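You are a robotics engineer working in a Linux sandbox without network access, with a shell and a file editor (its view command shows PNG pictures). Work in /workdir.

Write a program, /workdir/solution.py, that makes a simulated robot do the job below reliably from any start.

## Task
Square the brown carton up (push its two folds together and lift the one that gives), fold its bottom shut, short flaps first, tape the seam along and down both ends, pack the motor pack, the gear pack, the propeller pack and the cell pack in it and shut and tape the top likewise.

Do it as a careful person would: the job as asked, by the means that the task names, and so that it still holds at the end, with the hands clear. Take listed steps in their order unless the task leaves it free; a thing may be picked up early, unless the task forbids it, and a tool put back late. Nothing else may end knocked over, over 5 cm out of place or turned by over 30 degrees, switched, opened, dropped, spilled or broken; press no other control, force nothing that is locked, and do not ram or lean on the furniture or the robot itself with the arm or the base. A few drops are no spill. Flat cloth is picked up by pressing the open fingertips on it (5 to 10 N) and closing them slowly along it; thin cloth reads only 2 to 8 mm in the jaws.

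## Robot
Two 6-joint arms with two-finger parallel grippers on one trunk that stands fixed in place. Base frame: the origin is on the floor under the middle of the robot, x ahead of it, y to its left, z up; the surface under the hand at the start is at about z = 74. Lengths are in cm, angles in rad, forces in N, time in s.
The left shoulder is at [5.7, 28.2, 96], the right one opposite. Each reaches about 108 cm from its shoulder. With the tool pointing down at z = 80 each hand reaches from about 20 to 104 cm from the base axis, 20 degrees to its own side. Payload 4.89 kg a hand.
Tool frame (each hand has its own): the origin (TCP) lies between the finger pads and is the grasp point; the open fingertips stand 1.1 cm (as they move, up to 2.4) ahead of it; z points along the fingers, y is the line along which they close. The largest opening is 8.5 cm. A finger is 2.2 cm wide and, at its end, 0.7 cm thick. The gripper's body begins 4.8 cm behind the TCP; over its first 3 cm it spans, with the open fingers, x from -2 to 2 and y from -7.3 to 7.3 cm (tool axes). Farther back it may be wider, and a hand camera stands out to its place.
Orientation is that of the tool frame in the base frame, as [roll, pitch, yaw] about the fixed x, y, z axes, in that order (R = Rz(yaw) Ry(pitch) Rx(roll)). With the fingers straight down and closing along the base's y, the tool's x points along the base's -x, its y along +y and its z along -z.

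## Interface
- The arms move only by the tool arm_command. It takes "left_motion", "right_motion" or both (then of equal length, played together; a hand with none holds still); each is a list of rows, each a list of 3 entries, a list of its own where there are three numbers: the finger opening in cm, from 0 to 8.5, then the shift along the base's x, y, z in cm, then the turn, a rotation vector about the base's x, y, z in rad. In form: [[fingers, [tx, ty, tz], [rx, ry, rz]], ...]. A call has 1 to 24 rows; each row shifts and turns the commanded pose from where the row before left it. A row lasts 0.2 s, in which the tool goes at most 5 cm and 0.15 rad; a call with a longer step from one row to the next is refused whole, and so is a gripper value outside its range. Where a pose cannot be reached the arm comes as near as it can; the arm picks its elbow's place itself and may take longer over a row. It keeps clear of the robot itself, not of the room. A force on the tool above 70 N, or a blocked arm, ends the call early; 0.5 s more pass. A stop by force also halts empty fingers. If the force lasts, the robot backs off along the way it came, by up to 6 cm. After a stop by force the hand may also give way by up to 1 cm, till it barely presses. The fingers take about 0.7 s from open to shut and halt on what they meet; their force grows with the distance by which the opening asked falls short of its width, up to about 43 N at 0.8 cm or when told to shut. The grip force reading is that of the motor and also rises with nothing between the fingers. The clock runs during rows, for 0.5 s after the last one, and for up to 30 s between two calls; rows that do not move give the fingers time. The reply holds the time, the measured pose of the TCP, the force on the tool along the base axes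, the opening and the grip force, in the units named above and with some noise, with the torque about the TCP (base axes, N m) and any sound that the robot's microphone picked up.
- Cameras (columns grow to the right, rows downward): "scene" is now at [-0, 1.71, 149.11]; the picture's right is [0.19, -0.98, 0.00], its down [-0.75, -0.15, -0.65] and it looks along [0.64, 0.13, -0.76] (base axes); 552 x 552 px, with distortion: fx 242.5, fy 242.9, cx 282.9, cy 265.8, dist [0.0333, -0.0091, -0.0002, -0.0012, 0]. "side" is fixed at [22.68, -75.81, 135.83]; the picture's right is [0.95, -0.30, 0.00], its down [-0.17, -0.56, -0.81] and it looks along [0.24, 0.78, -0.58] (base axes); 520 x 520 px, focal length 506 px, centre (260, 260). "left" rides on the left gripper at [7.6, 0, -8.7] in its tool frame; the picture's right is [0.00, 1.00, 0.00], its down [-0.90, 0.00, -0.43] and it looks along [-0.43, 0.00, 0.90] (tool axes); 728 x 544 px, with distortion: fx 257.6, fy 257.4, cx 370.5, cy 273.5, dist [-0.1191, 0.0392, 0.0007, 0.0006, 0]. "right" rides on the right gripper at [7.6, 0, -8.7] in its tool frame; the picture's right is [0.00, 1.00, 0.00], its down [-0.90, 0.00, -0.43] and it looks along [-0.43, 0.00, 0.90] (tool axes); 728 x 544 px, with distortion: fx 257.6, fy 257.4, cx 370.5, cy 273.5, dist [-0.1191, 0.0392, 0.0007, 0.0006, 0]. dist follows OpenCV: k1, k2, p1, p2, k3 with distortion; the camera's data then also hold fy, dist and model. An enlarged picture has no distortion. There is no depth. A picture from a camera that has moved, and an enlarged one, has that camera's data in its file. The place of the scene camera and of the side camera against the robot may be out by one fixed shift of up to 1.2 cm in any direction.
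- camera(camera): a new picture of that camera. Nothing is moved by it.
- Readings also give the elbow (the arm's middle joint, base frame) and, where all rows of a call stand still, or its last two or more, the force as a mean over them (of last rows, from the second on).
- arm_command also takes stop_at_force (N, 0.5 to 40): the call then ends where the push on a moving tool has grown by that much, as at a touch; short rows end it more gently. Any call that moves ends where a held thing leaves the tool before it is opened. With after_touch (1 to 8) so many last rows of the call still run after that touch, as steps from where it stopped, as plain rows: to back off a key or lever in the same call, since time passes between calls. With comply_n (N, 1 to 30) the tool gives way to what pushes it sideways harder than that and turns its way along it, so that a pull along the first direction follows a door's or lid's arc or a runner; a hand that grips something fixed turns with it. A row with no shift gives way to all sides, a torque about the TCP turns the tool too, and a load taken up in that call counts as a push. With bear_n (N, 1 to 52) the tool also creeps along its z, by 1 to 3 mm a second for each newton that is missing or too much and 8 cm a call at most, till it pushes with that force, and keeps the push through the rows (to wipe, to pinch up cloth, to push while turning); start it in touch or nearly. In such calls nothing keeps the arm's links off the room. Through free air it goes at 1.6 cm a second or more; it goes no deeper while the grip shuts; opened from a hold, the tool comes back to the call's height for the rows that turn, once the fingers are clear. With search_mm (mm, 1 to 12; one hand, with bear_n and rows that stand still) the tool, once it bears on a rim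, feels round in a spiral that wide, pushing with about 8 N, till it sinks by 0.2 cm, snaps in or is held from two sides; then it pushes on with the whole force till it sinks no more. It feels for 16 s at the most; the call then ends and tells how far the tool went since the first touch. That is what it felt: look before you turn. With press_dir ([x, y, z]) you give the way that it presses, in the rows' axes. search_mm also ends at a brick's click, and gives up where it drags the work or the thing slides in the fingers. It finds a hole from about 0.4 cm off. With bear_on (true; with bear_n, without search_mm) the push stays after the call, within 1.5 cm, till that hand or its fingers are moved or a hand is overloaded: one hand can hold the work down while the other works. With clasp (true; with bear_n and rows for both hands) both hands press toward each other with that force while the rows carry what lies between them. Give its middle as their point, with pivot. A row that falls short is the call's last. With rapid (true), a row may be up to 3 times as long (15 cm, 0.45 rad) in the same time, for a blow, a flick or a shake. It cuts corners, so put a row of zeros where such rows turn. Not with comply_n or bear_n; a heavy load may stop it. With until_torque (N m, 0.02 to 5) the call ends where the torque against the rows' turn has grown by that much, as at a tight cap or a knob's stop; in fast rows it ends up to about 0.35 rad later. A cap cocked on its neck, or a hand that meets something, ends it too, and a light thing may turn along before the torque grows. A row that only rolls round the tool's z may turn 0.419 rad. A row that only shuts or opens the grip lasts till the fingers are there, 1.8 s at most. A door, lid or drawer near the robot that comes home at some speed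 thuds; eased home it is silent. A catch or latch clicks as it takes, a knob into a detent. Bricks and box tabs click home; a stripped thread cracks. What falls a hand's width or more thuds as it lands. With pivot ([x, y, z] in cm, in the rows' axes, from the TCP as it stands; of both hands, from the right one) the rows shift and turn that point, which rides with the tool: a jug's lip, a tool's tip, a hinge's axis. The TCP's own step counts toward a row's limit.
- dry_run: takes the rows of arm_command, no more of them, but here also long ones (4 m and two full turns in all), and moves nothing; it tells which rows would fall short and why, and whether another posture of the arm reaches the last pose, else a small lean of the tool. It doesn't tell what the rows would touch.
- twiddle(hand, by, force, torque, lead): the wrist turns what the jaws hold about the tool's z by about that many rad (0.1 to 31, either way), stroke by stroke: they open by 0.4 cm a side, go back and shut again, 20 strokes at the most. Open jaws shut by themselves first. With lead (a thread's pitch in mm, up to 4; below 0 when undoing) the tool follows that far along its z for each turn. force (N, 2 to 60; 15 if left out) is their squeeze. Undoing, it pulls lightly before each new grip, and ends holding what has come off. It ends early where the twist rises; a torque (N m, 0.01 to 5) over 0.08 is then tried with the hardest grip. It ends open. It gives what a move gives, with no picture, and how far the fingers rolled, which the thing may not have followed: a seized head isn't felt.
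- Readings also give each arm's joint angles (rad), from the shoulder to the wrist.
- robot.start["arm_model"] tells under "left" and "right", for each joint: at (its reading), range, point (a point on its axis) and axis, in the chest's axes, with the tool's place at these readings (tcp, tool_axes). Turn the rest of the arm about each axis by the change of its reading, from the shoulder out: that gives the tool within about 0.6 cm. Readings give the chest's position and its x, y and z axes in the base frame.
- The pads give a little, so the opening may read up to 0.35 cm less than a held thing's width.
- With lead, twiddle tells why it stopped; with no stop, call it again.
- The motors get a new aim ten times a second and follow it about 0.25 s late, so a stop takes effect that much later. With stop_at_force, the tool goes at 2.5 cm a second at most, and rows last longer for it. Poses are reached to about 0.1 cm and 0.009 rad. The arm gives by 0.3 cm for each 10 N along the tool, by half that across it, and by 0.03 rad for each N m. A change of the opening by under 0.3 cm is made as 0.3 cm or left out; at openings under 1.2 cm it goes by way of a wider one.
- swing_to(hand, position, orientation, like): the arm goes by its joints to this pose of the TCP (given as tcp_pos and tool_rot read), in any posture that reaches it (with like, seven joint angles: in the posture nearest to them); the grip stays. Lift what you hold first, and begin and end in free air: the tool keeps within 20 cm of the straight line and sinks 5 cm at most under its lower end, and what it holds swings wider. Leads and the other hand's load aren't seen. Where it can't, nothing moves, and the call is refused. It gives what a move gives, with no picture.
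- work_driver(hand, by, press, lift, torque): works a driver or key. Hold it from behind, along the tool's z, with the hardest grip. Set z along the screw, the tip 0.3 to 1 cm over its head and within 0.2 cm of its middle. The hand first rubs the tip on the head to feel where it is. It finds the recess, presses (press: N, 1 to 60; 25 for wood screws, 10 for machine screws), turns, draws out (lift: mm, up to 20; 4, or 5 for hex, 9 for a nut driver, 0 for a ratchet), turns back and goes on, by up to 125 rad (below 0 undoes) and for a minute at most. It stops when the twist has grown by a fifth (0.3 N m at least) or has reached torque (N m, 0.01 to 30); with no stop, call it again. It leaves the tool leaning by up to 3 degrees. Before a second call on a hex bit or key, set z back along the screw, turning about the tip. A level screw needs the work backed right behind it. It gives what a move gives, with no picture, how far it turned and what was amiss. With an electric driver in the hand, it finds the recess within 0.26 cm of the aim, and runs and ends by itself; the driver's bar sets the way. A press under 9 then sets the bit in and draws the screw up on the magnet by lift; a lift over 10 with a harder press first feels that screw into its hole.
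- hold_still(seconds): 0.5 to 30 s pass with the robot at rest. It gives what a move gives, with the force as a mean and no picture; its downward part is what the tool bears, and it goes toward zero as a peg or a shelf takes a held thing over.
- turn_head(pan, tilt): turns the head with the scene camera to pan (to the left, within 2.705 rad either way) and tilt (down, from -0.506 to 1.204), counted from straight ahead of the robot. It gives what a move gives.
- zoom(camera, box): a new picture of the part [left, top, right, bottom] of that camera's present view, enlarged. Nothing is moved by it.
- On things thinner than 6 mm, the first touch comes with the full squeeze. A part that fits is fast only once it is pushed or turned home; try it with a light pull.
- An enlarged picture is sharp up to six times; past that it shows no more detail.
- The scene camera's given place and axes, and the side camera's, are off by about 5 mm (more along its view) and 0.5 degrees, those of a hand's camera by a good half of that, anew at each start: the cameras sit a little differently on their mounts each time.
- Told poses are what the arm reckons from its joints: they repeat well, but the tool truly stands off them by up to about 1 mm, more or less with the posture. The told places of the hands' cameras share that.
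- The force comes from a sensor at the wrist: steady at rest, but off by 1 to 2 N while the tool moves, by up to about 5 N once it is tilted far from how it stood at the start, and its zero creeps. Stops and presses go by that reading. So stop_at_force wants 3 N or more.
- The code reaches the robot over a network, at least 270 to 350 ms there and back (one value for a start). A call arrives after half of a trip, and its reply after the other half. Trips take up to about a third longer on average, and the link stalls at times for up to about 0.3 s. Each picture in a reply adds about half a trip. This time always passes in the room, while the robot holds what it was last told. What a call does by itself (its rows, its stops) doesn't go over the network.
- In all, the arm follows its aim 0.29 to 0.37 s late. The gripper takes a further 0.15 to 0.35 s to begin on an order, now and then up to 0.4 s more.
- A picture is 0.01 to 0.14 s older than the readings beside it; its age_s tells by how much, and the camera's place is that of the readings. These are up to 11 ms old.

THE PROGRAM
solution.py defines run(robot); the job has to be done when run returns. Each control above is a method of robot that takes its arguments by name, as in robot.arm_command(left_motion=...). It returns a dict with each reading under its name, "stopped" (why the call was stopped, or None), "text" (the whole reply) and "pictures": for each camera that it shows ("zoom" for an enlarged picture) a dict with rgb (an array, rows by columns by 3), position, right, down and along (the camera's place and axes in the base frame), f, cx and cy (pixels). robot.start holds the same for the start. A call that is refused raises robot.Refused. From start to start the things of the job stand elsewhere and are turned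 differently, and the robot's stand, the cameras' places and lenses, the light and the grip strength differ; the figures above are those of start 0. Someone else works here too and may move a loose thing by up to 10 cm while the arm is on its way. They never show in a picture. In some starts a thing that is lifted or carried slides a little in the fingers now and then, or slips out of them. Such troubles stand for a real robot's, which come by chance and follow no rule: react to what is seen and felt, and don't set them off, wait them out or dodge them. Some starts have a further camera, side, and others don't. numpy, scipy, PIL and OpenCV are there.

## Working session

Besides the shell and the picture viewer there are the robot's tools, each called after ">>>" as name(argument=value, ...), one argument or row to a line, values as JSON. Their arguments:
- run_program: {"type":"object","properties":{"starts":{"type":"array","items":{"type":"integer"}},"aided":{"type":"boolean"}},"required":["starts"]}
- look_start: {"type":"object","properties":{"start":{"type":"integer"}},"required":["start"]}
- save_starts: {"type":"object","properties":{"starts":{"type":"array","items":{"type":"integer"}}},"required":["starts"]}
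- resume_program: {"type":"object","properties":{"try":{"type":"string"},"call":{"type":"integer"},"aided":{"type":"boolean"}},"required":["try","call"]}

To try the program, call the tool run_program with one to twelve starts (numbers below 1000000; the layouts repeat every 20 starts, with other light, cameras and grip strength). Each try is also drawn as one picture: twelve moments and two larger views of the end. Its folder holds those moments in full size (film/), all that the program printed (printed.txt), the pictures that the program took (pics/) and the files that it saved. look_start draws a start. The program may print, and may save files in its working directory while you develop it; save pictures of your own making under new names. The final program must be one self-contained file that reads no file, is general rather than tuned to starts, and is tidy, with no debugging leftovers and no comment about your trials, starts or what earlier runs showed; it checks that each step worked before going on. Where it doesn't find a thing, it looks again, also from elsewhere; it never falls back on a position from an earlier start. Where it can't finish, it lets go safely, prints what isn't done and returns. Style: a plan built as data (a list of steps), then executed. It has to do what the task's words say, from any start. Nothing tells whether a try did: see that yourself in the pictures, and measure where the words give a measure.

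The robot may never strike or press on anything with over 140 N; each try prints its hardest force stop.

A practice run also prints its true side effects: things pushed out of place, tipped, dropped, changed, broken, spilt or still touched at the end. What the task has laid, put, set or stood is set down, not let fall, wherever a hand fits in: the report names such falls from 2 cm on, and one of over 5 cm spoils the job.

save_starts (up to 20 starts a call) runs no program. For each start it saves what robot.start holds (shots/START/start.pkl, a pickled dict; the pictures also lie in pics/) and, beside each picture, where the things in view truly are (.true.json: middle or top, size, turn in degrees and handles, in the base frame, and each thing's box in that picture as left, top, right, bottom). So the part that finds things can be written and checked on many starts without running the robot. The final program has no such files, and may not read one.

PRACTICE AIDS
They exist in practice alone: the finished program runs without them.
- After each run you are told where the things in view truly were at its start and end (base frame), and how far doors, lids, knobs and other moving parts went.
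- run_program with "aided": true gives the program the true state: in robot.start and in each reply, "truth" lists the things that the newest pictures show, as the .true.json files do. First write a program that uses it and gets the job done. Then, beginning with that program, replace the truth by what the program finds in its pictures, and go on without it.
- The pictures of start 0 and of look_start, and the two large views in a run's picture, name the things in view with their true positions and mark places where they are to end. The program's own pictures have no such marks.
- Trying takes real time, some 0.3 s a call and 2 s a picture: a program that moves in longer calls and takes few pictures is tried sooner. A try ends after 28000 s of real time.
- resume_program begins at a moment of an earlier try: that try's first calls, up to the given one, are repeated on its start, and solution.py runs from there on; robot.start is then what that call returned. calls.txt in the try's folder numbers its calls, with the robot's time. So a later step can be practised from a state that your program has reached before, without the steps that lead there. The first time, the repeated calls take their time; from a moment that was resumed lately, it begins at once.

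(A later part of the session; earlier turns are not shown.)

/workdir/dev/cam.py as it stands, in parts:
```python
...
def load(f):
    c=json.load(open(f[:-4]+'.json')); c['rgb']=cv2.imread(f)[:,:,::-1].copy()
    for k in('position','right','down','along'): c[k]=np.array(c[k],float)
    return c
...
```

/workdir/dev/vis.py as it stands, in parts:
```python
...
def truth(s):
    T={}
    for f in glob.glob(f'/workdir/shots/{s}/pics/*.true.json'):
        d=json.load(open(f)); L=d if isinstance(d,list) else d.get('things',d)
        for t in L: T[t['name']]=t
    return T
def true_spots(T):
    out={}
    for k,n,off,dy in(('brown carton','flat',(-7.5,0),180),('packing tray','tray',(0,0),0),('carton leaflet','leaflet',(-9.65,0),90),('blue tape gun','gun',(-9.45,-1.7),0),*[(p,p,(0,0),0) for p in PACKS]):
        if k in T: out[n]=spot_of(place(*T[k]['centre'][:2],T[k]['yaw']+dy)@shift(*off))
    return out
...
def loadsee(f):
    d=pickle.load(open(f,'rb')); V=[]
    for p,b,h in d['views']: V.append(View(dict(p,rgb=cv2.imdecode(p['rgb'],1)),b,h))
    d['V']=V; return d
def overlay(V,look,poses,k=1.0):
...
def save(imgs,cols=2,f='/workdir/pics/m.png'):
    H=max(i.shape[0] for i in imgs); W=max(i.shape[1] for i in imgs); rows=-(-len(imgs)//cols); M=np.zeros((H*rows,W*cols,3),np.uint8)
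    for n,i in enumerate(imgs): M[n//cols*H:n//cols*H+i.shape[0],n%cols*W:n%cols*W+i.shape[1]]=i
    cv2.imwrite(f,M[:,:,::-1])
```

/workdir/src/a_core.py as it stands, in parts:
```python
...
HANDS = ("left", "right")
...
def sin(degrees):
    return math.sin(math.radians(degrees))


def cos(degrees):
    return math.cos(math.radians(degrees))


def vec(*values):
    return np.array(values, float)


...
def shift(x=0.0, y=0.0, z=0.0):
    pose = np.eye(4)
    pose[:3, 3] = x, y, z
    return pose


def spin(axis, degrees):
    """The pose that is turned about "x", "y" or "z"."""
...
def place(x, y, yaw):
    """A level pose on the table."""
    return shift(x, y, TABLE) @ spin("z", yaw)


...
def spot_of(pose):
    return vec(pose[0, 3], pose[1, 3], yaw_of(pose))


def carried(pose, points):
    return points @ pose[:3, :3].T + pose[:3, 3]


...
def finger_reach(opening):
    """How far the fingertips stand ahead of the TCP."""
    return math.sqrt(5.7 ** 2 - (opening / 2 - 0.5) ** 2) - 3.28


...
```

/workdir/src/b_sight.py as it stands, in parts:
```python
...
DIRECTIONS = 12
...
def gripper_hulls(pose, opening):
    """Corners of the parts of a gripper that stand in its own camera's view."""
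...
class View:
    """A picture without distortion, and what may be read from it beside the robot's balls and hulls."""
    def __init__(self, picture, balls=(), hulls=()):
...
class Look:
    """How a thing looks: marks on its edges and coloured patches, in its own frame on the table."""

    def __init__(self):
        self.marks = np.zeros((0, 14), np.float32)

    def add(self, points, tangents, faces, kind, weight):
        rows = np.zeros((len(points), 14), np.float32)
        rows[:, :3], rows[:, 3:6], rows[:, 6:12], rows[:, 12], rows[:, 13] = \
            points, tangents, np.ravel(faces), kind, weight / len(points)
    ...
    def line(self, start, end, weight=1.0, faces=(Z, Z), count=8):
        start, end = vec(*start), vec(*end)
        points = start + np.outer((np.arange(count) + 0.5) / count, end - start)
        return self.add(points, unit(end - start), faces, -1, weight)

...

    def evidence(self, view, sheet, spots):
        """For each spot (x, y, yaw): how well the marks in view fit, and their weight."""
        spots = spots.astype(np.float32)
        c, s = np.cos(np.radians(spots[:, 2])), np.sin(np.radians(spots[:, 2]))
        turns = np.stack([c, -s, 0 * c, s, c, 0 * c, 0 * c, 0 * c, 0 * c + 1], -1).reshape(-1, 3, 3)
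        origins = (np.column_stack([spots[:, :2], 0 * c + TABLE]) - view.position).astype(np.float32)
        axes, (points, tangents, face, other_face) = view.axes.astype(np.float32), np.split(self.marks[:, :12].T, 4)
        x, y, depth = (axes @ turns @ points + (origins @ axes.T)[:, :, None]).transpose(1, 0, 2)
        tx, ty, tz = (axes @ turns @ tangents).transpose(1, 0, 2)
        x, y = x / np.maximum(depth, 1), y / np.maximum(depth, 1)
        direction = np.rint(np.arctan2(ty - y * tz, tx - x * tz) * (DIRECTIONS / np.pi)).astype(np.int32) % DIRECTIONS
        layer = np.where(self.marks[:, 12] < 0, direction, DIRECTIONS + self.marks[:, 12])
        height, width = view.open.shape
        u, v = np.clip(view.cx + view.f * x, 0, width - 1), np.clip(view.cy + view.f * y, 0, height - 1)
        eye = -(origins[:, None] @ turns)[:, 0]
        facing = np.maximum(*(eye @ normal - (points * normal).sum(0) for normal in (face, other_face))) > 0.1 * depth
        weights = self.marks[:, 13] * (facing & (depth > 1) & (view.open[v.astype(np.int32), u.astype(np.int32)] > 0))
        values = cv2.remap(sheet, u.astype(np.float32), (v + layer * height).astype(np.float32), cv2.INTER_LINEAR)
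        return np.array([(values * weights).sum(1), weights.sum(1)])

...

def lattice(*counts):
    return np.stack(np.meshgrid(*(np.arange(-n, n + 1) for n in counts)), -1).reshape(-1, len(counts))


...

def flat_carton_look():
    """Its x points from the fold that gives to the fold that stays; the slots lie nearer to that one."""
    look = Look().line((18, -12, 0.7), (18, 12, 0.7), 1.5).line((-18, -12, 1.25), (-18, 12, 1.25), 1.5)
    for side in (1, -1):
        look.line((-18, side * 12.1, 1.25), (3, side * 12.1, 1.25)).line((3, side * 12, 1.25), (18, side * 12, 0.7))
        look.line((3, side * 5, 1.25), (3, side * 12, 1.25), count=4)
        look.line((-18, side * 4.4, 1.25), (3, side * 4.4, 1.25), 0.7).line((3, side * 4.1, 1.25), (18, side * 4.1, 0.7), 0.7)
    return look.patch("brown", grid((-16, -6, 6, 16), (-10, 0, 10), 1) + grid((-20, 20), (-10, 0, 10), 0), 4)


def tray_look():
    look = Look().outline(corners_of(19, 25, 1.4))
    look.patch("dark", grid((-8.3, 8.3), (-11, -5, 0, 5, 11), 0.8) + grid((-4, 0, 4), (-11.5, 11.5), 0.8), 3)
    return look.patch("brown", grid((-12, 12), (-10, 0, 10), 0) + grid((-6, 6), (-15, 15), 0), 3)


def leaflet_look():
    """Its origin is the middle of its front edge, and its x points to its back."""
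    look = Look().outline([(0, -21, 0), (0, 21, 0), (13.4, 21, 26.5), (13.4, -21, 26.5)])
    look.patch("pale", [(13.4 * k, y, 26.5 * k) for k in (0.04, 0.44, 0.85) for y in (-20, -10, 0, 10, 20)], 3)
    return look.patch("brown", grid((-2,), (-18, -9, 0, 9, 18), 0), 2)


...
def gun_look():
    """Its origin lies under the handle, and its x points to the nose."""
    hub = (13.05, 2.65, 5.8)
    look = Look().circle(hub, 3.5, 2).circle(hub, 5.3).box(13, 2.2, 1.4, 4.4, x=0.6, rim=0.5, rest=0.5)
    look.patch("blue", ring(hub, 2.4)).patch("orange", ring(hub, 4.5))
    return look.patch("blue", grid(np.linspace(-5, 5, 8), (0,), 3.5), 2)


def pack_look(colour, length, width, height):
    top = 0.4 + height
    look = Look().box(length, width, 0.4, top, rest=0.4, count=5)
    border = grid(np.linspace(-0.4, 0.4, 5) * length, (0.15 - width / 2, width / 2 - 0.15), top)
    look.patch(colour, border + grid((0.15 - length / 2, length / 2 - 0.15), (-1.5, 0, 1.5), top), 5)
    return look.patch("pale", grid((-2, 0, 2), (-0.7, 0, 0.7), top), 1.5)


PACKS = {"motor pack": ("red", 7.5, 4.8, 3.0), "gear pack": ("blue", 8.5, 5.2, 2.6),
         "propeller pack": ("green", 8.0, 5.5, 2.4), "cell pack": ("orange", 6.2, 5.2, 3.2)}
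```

View /workdir/pics/m.png

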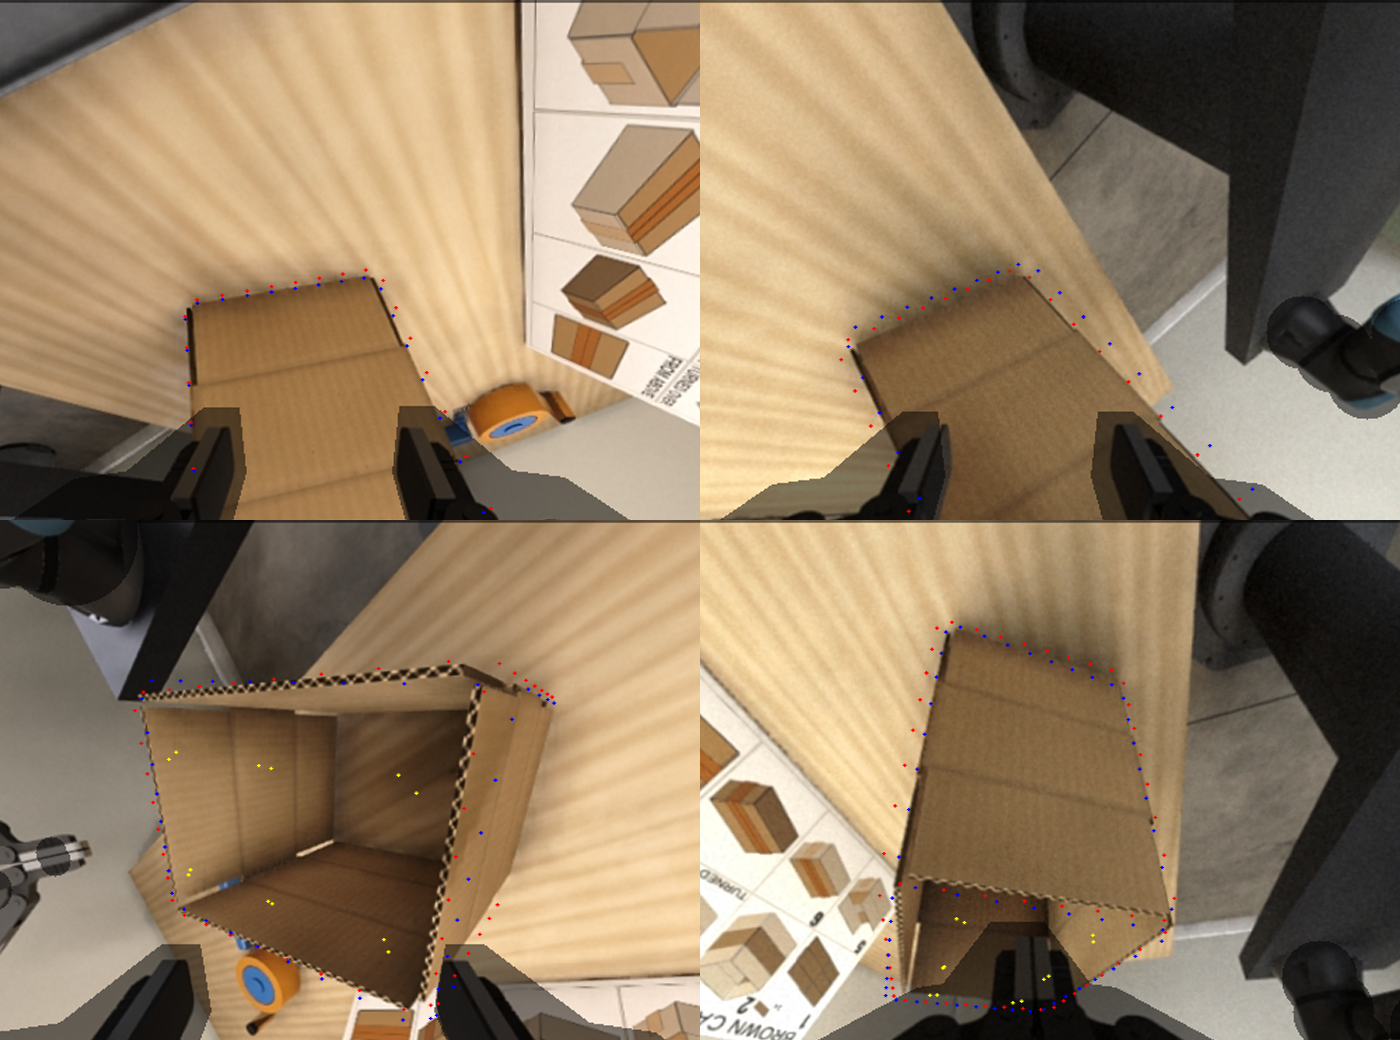

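```bash
cd /workdir; python3 - <<'E'
import re
p='src/b_sight.py'; s=open(p).read()
a=s.index('    def evidence(self'); b=s.index('def lattice(')
s=s[:a]+'''    def evidence(self, view, sheet, around, spots):
        """For each spot (x, y, z, yaw) in the frame around: how well the marks in view fit, and their weight."""
        spots = spots.astype(np.float32)
        c, s = np.cos(np.radians(spots[:, 3])), np.sin(np.radians(spots[:, 3]))
        turns = np.stack([c, -s, 0 * c, s, c, 0 * c, 0 * c, 0 * c, 0 * c + 1], -1).reshape(-1, 3, 3)
        origins = (spots[:, :3] - carried(np.linalg.inv(around), view.position)).astype(np.float32)
        axes = (view.axes @ around[:3, :3]).astype(np.float32)
        points, tangents, face, other_face = np.split(self.marks[:, :12].T, 4)
        x, y, depth = (axes @ turns @ points + (origins @ axes.T)[:, :, None]).transpose(1, 0, 2)
        tx, ty, tz = (axes @ turns @ tangents).transpose(1, 0, 2)
        x, y = x / np.maximum(depth, 1), y / np.maximum(depth, 1)
        direction = np.rint(np.arctan2(ty - y * tz, tx - x * tz) * (DIRECTIONS / np.pi)).astype(np.int32) % DIRECTIONS
        layer = np.where(self.marks[:, 12] < 0, direction, DIRECTIONS + self.marks[:, 12])
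        height, width = view.open.shape
        u, v = np.clip(view.cx + view.f * x, 0, width - 1), np.clip(view.cy + view.f * y, 0, height - 1)
        eye = -(origins[:, None] @ turns)[:, 0]
        facing = np.maximum(*(eye @ normal - (points * normal).sum(0) for normal in (face, other_face))) > 0.1 * depth
        weights = self.marks[:, 13] * (facing & (depth > 1) & (view.open[v.astype(np.int32), u.astype(np.int32)] > 0))
        values = cv2.remap(sheet, u.astype(np.float32), (v + layer * height).astype(np.float32), cv2.INTER_LINEAR)
        return np.array([(values * weights).sum(1), weights.sum(1)])

    def fit(self, views, around, spots, slack):
        """The evidence of all views at each spot, forgiving so many cm."""
        total = np.zeros((2, len(spots)))
        middle = carried(around, spots[:, :3].mean(0) + self.marks[:, :3].mean(0))
        for view in views:
            sheet = view.sheet(min(slack * view.f / np.linalg.norm(middle - view.position), 20))
            for i in range(0, len(spots), 8000):
                total[:, i:i + 8000] += self.evidence(view, sheet, around, spots[i:i + 8000])
        return total

    def find(self, views, around, reach, swing, step, rise=0.0, share=0.5):
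        """The best pose within reach, rise and swing of another, and its fit from 0 to 1.

        The fit is less where not even this share of the marks is in view.
        """
        radius = np.linalg.norm(self.marks[:, :2], axis=1).mean()
        cell = vec(step, step, step, min(15.0, math.degrees(step / radius)))
        counts = np.ceil(vec(reach, reach, rise, swing) / cell)
        spots = lattice(*counts) * cell
        for keep in (60, 30, 12, 6, 4, 3, 2, 1):
            fitting, seen = self.fit(views, around, spots, max(cell[0] / 2, self.slack))
            order = np.argsort(0.35 * seen - fitting)[:keep]
            if cell[0] < 0.06 or keep == 1:
                best = order[0]
                return (around @ shift(*spots[best, :3]) @ spin("z", spots[best, 3]),
                        fitting[best] / max(seen[best], share * self.marks[:, 13].sum()))
            cell /= 2
            spots = np.unique((spots[order, None] + lattice(*2 * np.sign(counts)) * cell).reshape(-1, 4).round(4), axis=0)


'''+s[b:]
s=s.replace('''    def __init__(self):
        self.marks = np.zeros((0, 14), np.float32)
''','''    def __init__(self, slack=0.0):
        self.marks, self.slack = np.zeros((0, 14), np.float32), slack
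''').replace('in its own frame on the table.','in its own frame, true within the slack.')
open(p,'w').write(s)
E
cat > dev/v2.py <<'E'
exec(open('/workdir/dev/vis.py').read())
I=[]
for s in (0,3,8):
    st=pickle.load(open(f'shots/{s}/start.pkl','rb'))
    for h in HANDS:
        pose=shift(*st[h+'_tcp_pos']); pose[:3,:3]=Rotation.from_euler('xyz',st[h+'_tool_rot']).as_matrix()
        v=View(st['pictures'][h]); w=st[h+'_gripper_width']; tip=finger_reach(w); L=Look()
        for sd in (1,-1):
            y=sd*w/2; yo=sd*(w/2+0.7)
            L.line((1.1,y,tip),(1.1,yo,tip),faces=(-Z,-Z),count=3).line((1.1,yo,tip),(1.1,yo,tip-3.7),faces=(-Z,-Z)).line((-1.1,y,tip),(1.1,y,tip),faces=(-Z,-Z)).line((-1.1,y,tip),(-1.1,y,tip-3.7),faces=(-Z,-Z))
        I.append(overlay([v],L,[pose],3)[0][720:1200,600:1620])
save(I)
E
python3 dev/v2.py
```

```text
(no output)
```

View /workdir/pics/m.png

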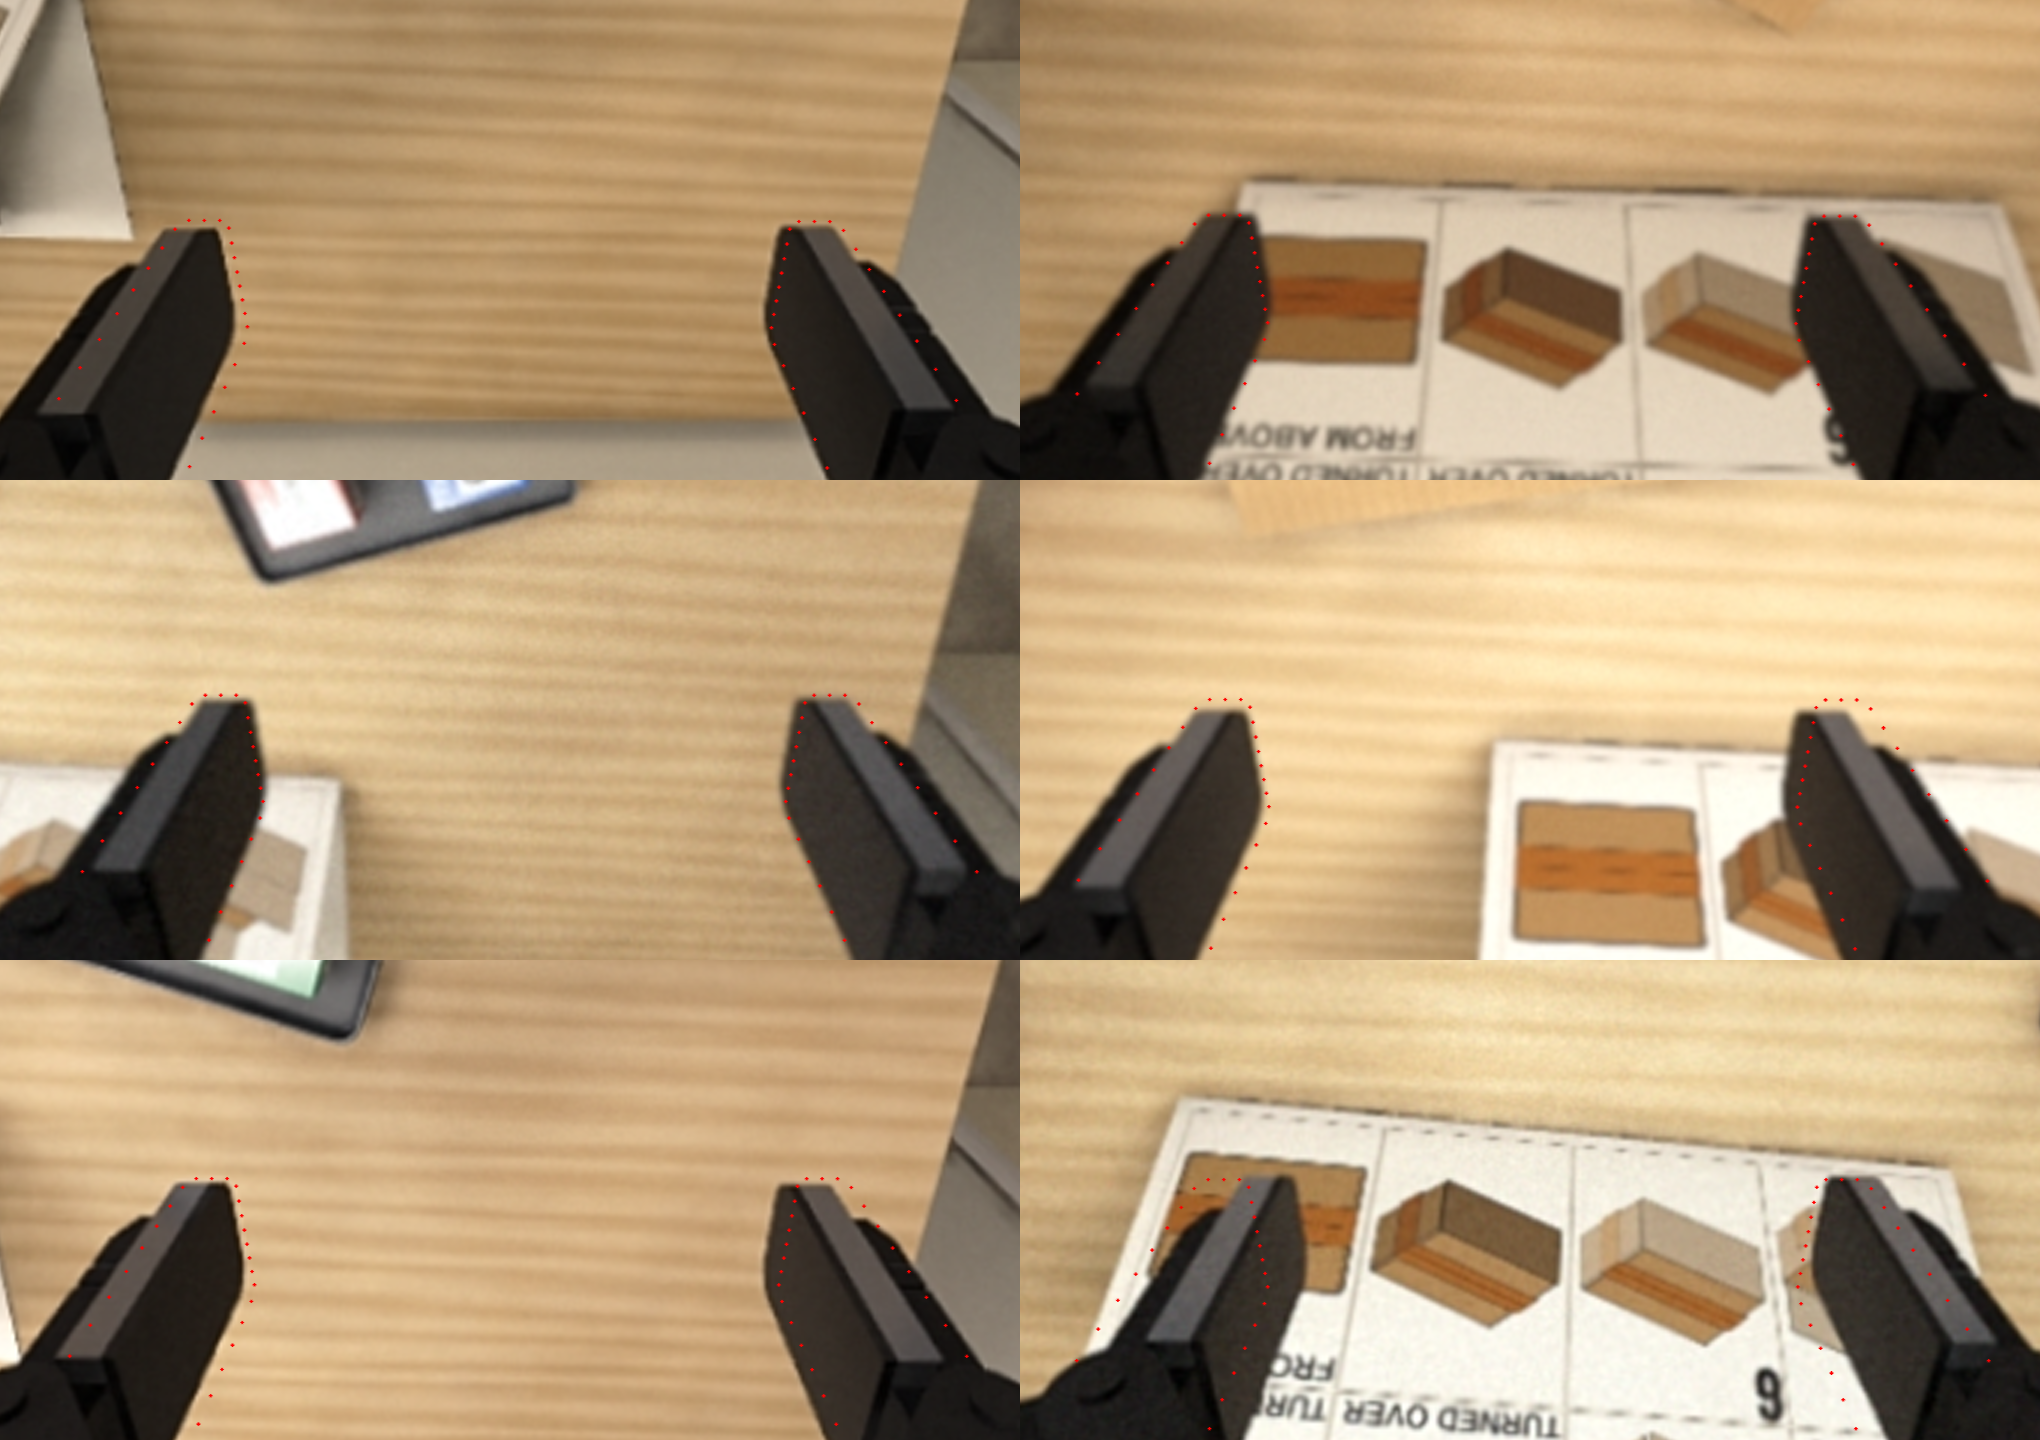

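```bash
cd /workdir; python3 - <<'E'
p='src/b_sight.py'; s=open(p).read()
s=s.replace('''def flat_carton_look():''','''def fingertips_look(opening):
    """In the tool's frame, as the hand's own camera sees them."""
    look, tip, behind = Look(), finger_reach(opening), (-Z, -Z)
    for inner, outer in ((opening / 2, opening / 2 + 0.7), (-opening / 2, -opening / 2 - 0.7)):
        look.line((1.1, inner, tip), (1.1, outer, tip), 1, behind, 4).line((1.1, outer, tip), (1.1, outer, tip - 1), 0.5, behind)
        look.line((-1.1, inner, tip), (1.1, inner, tip), 1, behind).line((-1.1, inner, tip), (-1.1, inner, tip - 3), 1, behind)
    return look


def flat_carton_look():''')
open(p,'w').write(s)
E
cat > dev/v3.py <<'E'
exec(open('/workdir/dev/vis.py').read())
D=[];R=[];out={}
looks={'gun':gun_look(),'flat':flat_carton_look(),'tray':tray_look(),'leaflet':leaflet_look(),**{k:pack_look(*v) for k,v in PACKS.items()}}
for s in range(20):
    st=pickle.load(open(f'shots/{s}/start.pkl','rb')); S=true_spots(truth(s))
    for h in HANDS:
        pose=shift(*st[h+'_tcp_pos']); pose[:3,:3]=Rotation.from_euler('xyz',st[h+'_tool_rot']).as_matrix()
        v=View(st['pictures'][h]); t=time.time()
        p,fit=fingertips_look(8.5).find([v],pose,1.0,0,0.1,rise=1.0) if 0 else fingertips_look(8.5).find([v],pose,1.0,0,0.16,rise=1.0)
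        d=(np.linalg.inv(pose)@p)[:3,3]; D.append(d); out[s,h]=p[:3,3]-pose[:3,3]; o=f'{s} {h} {d} {fit:.2f} {time.time()-t:.1f}s'
        v=View(st['pictures'][h],(),gripper_hulls(pose,8.5)); p0=v.position.copy()
        for k in PACKS:
            if k not in S: continue
            e=[]
            for c in (0,1):
                v.position=p0-c*out[s,h]; tp=place(*S[k]); q,f=looks[k].find([v],tp,1,3,0.3,share=0.9); e.append(q[:2,3]-tp[:2,3])
            if f>0.55: R.append(np.concatenate(e)); o+=f' {k[0]}{R[-1]}'
        print(o)
D=np.array(D);R=np.array(R); print(D.mean(0),D.std(0)); print(R.mean(0),R.std(0))
E
python3 dev/v3.py
```

```text
0 left [ 0.04 -0.12 -0.24] 0.73 0.2s m[-0.1  -0.52 -0.01 -0.3 ] g[-0.16 -0.34 -0.13 -0.15] p[-0.19 -0.44 -0.11 -0.27] c[-0.21 -0.24 -0.18 -0.14]
0 right [-0.04  0.    0.08] 0.62 0.1s m[-0.18 -0.22 -0.18 -0.14] g[-0.28 -0.28 -0.25 -0.17]
1 left [ 0.04 -0.08 -0.28] 0.66 0.1s m[-0.03 -0.13  0.08  0.11] g[-0.08 -0.11 -0.08  0.09] p[-0.04 -0.1   0.06  0.06] c[-0.11  0.08 -0.08  0.21]
1 right [ 0.    0.08 -0.56] 0.69 0.2s g[-0.33  0.76 -0.29 -0.07]
2 left [-0.28 -0.2  -0.12] 0.72 0.1s m[ 0.27 -0.51 -0.04 -0.32] g[ 0.18 -0.46 -0.1  -0.25] p[ 0.27 -0.51 -0.07 -0.36] c[ 0.21 -0.41 -0.03 -0.2 ]
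2 right [-0.32  0.2  -0.24] 0.65 0.2s m[-0.17  0.08 -0.65 -0.34] g[-0.17  0.08 -0.57 -0.36] p[-0.12  0.2  -0.58 -0.17] c[-0.08 -0.13 -0.54 -0.51]
3 left [-0.16  0.    0.12] 0.69 0.2s m[ 0.01  0.12 -0.14  0.08] g[ 0.05 -0.03 -0.07 -0.02] p[ 0.19  0.02  0.06 -0.06] c[ 0.14  0.04 -0.04 -0.01]
3 right [-0.24 -0.16  0.08] 0.69 0.2s m[ 0.31 -0.42  0.09 -0.17]
4 left [-0.04 -0.04 -0.32] 0.75 0.2s m[-0.06  0.05 -0.22  0.09] g[ 0.01 -0.11 -0.1  -0.06] p[-0.13 -0.03 -0.32  0.04]
4 right [ 0.16  0.04 -0.36] 0.70 0.2s p[-0.06  0.66 -0.06  0.1 ] c[-0.16  0.6  -0.09  0.13]
5 left [ 0.28 -0.04 -0.08] 0.65 0.1s m[-0.13 -0.2   0.15 -0.16] g[-0.09 -0.21  0.2  -0.13] p[-0.15 -0.12  0.11 -0.03] c[-0.33 -0.07 -0.07  0.02]
5 right [-0.04 -0.12 -0.28] 0.62 0.2s c[-0.07 -0.25 -0.1  -0.36]
6 left [-0.36 -0.32 -0.6 ] 0.75 0.1s m[ 0.35 -0.37 -0.29 -0.08] g[ 0.34 -0.52 -0.18 -0.1 ] p[ 0.38 -0.52 -0.3  -0.  ] c[ 0.36 -0.44 -0.12  0.06]
6 right [-0.2  -0.2  -0.16] 0.74 0.1s m[ 0.18 -1.   -0.2  -0.98] p[ 0.13 -0.63 -0.21 -0.64] c[ 0.05 -0.64 -0.25 -0.64]
7 left [-0.2  -0.16  0.08] 0.71 0.1s m[ 0.01 -0.14 -0.19  0.  ] g[ 0.13 -0.05 -0.12  0.1 ] p[-0.09 -0.2  -0.27 -0.01] c[ 0.01  0.05 -0.18  0.19]
7 right [ 0.    0.04 -0.28] 0.70 0.1s
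8 left [-0.08 -0.2   0.  ] 0.75 0.1s m[ 0.1  -0.16  0.03  0.07] g[0.13 0.03 0.04 0.22] p[-0.02  0.05 -0.11  0.24] c[-0.02  0.17 -0.07  0.35]
8 right [-0.24  0.44  0.48] 0.66 0.1s g[ 0.23 -0.13  0.    0.  ] p[-0.11 -0.2  -0.12  0.  ] c[-0.03 -0.19 -0.13 -0.15]
9 left [-0.36  0.   -0.32] 0.72 0.1s m[ 0.34 -0.04 -0.04  0.01] g[ 0.44 -0.   -0.04  0.01] p[ 0.35 -0.13  0.02 -0.05] c[ 0.46  0.07 -0.01  0.08]
9 right [ 0.52 -0.2  -0.8 ] 0.68 0.2s m[-0.5   0.5  -0.23 -0.31]
10 left [-0.32  0.48 -0.6 ] 0.69 0.1s m[ 0.37  0.42 -0.16 -0.01] g[ 0.26  0.47 -0.33  0.19] p[ 0.33  0.66 -0.19  0.01] c[ 0.38  0.32 -0.33 -0.16]
10 right [ 0.12  0.08 -0.04] 0.74 0.1s m[-0.15  0.23 -0.01  0.11] g[-0.12  0.2   0.02  0.08] p[-0.01  0.11  0.08 -0.02] c[-0.23 -0.1  -0.12 -0.25]
11 left [0.12 0.08 0.16] 0.75 0.1s m[-0.12  0.02  0.1  -0.05] g[-0.25  0.   -0.07 -0.05] p[-0.28  0.35 -0.1   0.22] c[-0.15  0.37 -0.03  0.27]
11 right [-0.4   0.04  0.32] 0.66 0.1s m[ 0.35 -0.47 -0.04 -0.23] p[ 0.4  -0.2   0.08  0.08] c[ 0.43 -0.56 -0.   -0.17]
12 left [-0.2  -0.2  -1.16] 0.74 0.1s m[ 0.47 -0.58 -0.04  0.07] g[ 0.82 -0.8  -0.07 -0.  ] p[ 0.35 -0.36 -0.12  0.07] c[ 0.87 -0.16 -0.11  0.03]
12 right [ 0.2   0.2  -0.32] 0.68 0.1s m[-0.2   0.26 -0.14 -0.27] g[-0.16  0.22 -0.18 -0.31] p[-0.35  0.21 -0.29 -0.39] c[-0.07 -0.04 -0.13 -0.68]
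13 left [ 0.12  0.2  -0.32] 0.74 0.2s m[-0.12  0.23  0.1   0.05] g[-0.14  0.27  0.02  0.13] p[-0.2   0.32 -0.08  0.08] c[-0.24  0.22 -0.15  0.05]
13 right [-0.36  0.04 -0.28] 0.69 0.2s g[ 0.32  0.04 -0.05 -0.32] c[ 0.13 -0.02 -0.3  -0.4 ]
14 left [-0.12 -0.36 -0.16] 0.68 0.1s m[-0.05 -0.27 -0.21  0.16] g[-0.07 -0.29 -0.27  0.1 ] p[ 0.01 -0.32 -0.11  0.05] c[-0.08 -0.13 -0.22  0.21]
14 right [-0.16 -0.08 -0.32] 0.71 0.1s m[ 0.29  0.08  0.03 -0.19] g[ 0.34  0.03  0.03 -0.24] p[ 0.14 -0.18 -0.04 -0.48]
15 left [-0.4  -0.04 -0.4 ] 0.75 0.2s m[ 0.36 -0.13 -0.15  0.02] g[ 0.57 -0.01  0.03 -0.04] p[ 0.44 -0.07  0.05  0.07] c[ 0.5   0.03  0.07 -0.01]
15 right [-0.08 -0.36  0.04] 0.71 0.1s m[ 0.07 -0.54 -0.02 -0.11]
16 left [ 0.44  0.04 -0.16] 0.69 0.1s m[-0.82  0.16 -0.37  0.18] g[-0.86  0.17 -0.43  0.13] p[-0.61  0.07 -0.16  0.1 ] c[-0.74  0.16 -0.28  0.11]
16 right [ 0.52 -0.2  -0.44] 0.67 0.1s m[-0.77  0.3  -0.22  0.05] g[-0.65  0.29 -0.2  -0.  ] p[-0.84  0.32 -0.26  0.06]
17 left [ 0.32  0.16 -0.4 ] 0.71 0.1s m[-0.44  0.1  -0.24 -0.13] g[-0.5   0.01 -0.2  -0.16] p[-0.59 -0.09 -0.45 -0.06]
17 right [-0.08 -0.04 -0.32] 0.64 0.1s m[-0.03 -0.2  -0.26 -0.59] p[-0.12 -0.14 -0.33 -0.45] c[-0.2  -0.31 -0.33 -0.61]
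18 left [ 0.04  0.   -0.64] 0.70 0.1s m[-0.17 -0.12 -0.11  0.25] g[-0.19 -0.   -0.16  0.18]
18 right [0.16 0.08 0.16] 0.72 0.1s m[-0.17 -0.54  0.   -0.42]
19 left [ 0.04 -0.16  0.16] 0.67 0.1s m[-0.15 -0.22 -0.12 -0.07] g[-0.12 -0.23 -0.07 -0.13] p[-0.07 -0.13 -0.07 -0.05]
19 right [-0.04 -0.04 -0.16] 0.69 0.1s m[ 0.12 -0.1   0.05 -0.24] p[ 0.15  0.05  0.1  -0.05] c[ 0.22 -0.07  0.18 -0.22]
[-0.04 -0.03 -0.22] [0.24 0.18 0.31]
[-0.01 -0.07 -0.12 -0.08] [0.32 0.31 0.16 0.23]
```

```bash
cd /workdir; sed -i 's/look, tip, behind = Look(), finger_reach(opening), (-Z, -Z)/look, tip, behind = Look(), finger_reach(opening) - 0.2, (-Z, -Z)/' src/b_sight.py; python3 dev/v3.py | tail -2
cat > dev/v1.py <<'E'
exec(open('/workdir/dev/vis.py').read())
def calib(s):
    st=pickle.load(open(f'shots/{s}/start.pkl','rb')); out={}
    for h in HANDS:
        pose=shift(*st[h+'_tcp_pos']); pose[:3,:3]=Rotation.from_euler('xyz',st[h+'_tool_rot']).as_matrix()
        v=View(st['pictures'][h]); p,fit=fingertips_look(8.5).find([v],pose,1.0,0,0.16,rise=1.2); out[h]=v.axes@(p[:3,3]-pose[:3,3])
    return out
C=calib(8)
def tube(sw=7.15,lw=10.3):
    L=Look()
    for s in (1,-1):
        for t in (1,-1):
            fx,fy=s*X,t*Y
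            L.line((s*10.8,t*7.8,7.6),(s*10.8,t*7.8,16.6),faces=(fx,fy))
            for a,b in ((0.4,7.9),(16.3,23.8)): L.line((s*10.85,t*sw,a),(s*10.85,t*sw,b),faces=(fx,fx))
            for a,b in ((0.05,7.55),(16.65,24.15)): L.line((s*lw,t*7.85,a),(s*lw,t*7.85,b),faces=(fy,fy))
        for z in (0.4,7.9,16.3,23.8): L.line((s*10.85,-sw,z),(s*10.85,sw,z),faces=(s*X,Z if z>23 else s*X))
        for z in (0.05,7.55,16.65,24.15): L.line((-lw,s*7.85,z),(lw,s*7.85,z),faces=(s*Y,Z if z>23 else s*Y))
    return L
I=[]
for f,boxes in (('runs/040_start8/see044.pkl',((250,170),(230,170))),('runs/040_start8/see048.pkl',((220,90),(230,60)))):
    d=loadsee(f); L=tube()
    for v,h in zip(d['V'],HANDS): v.position-=C[h]@v.axes
    p,fit=L.find(d['V'],d['true'],2,4,0.6,share=0.15); print(fit,spot_of(np.linalg.inv(d['true'])@p))
    I+=[i[y*3:y*3+850,x*3:x*3+1000] for i,(x,y) in zip(overlay(d['V'],L,[d['true']],3),boxes)]
save(I)
E
python3 dev/v1.py
```

```text
[-0.04 -0.03 -0.02] [0.24 0.18 0.31]
[-0.01 -0.07 -0.08 -0.03] [0.32 0.3  0.14 0.19]
0.47561982337464676 [-0.22  0.04 -0.  ]
0.40248125885169544 [-0.11  0.04  0.36]
```

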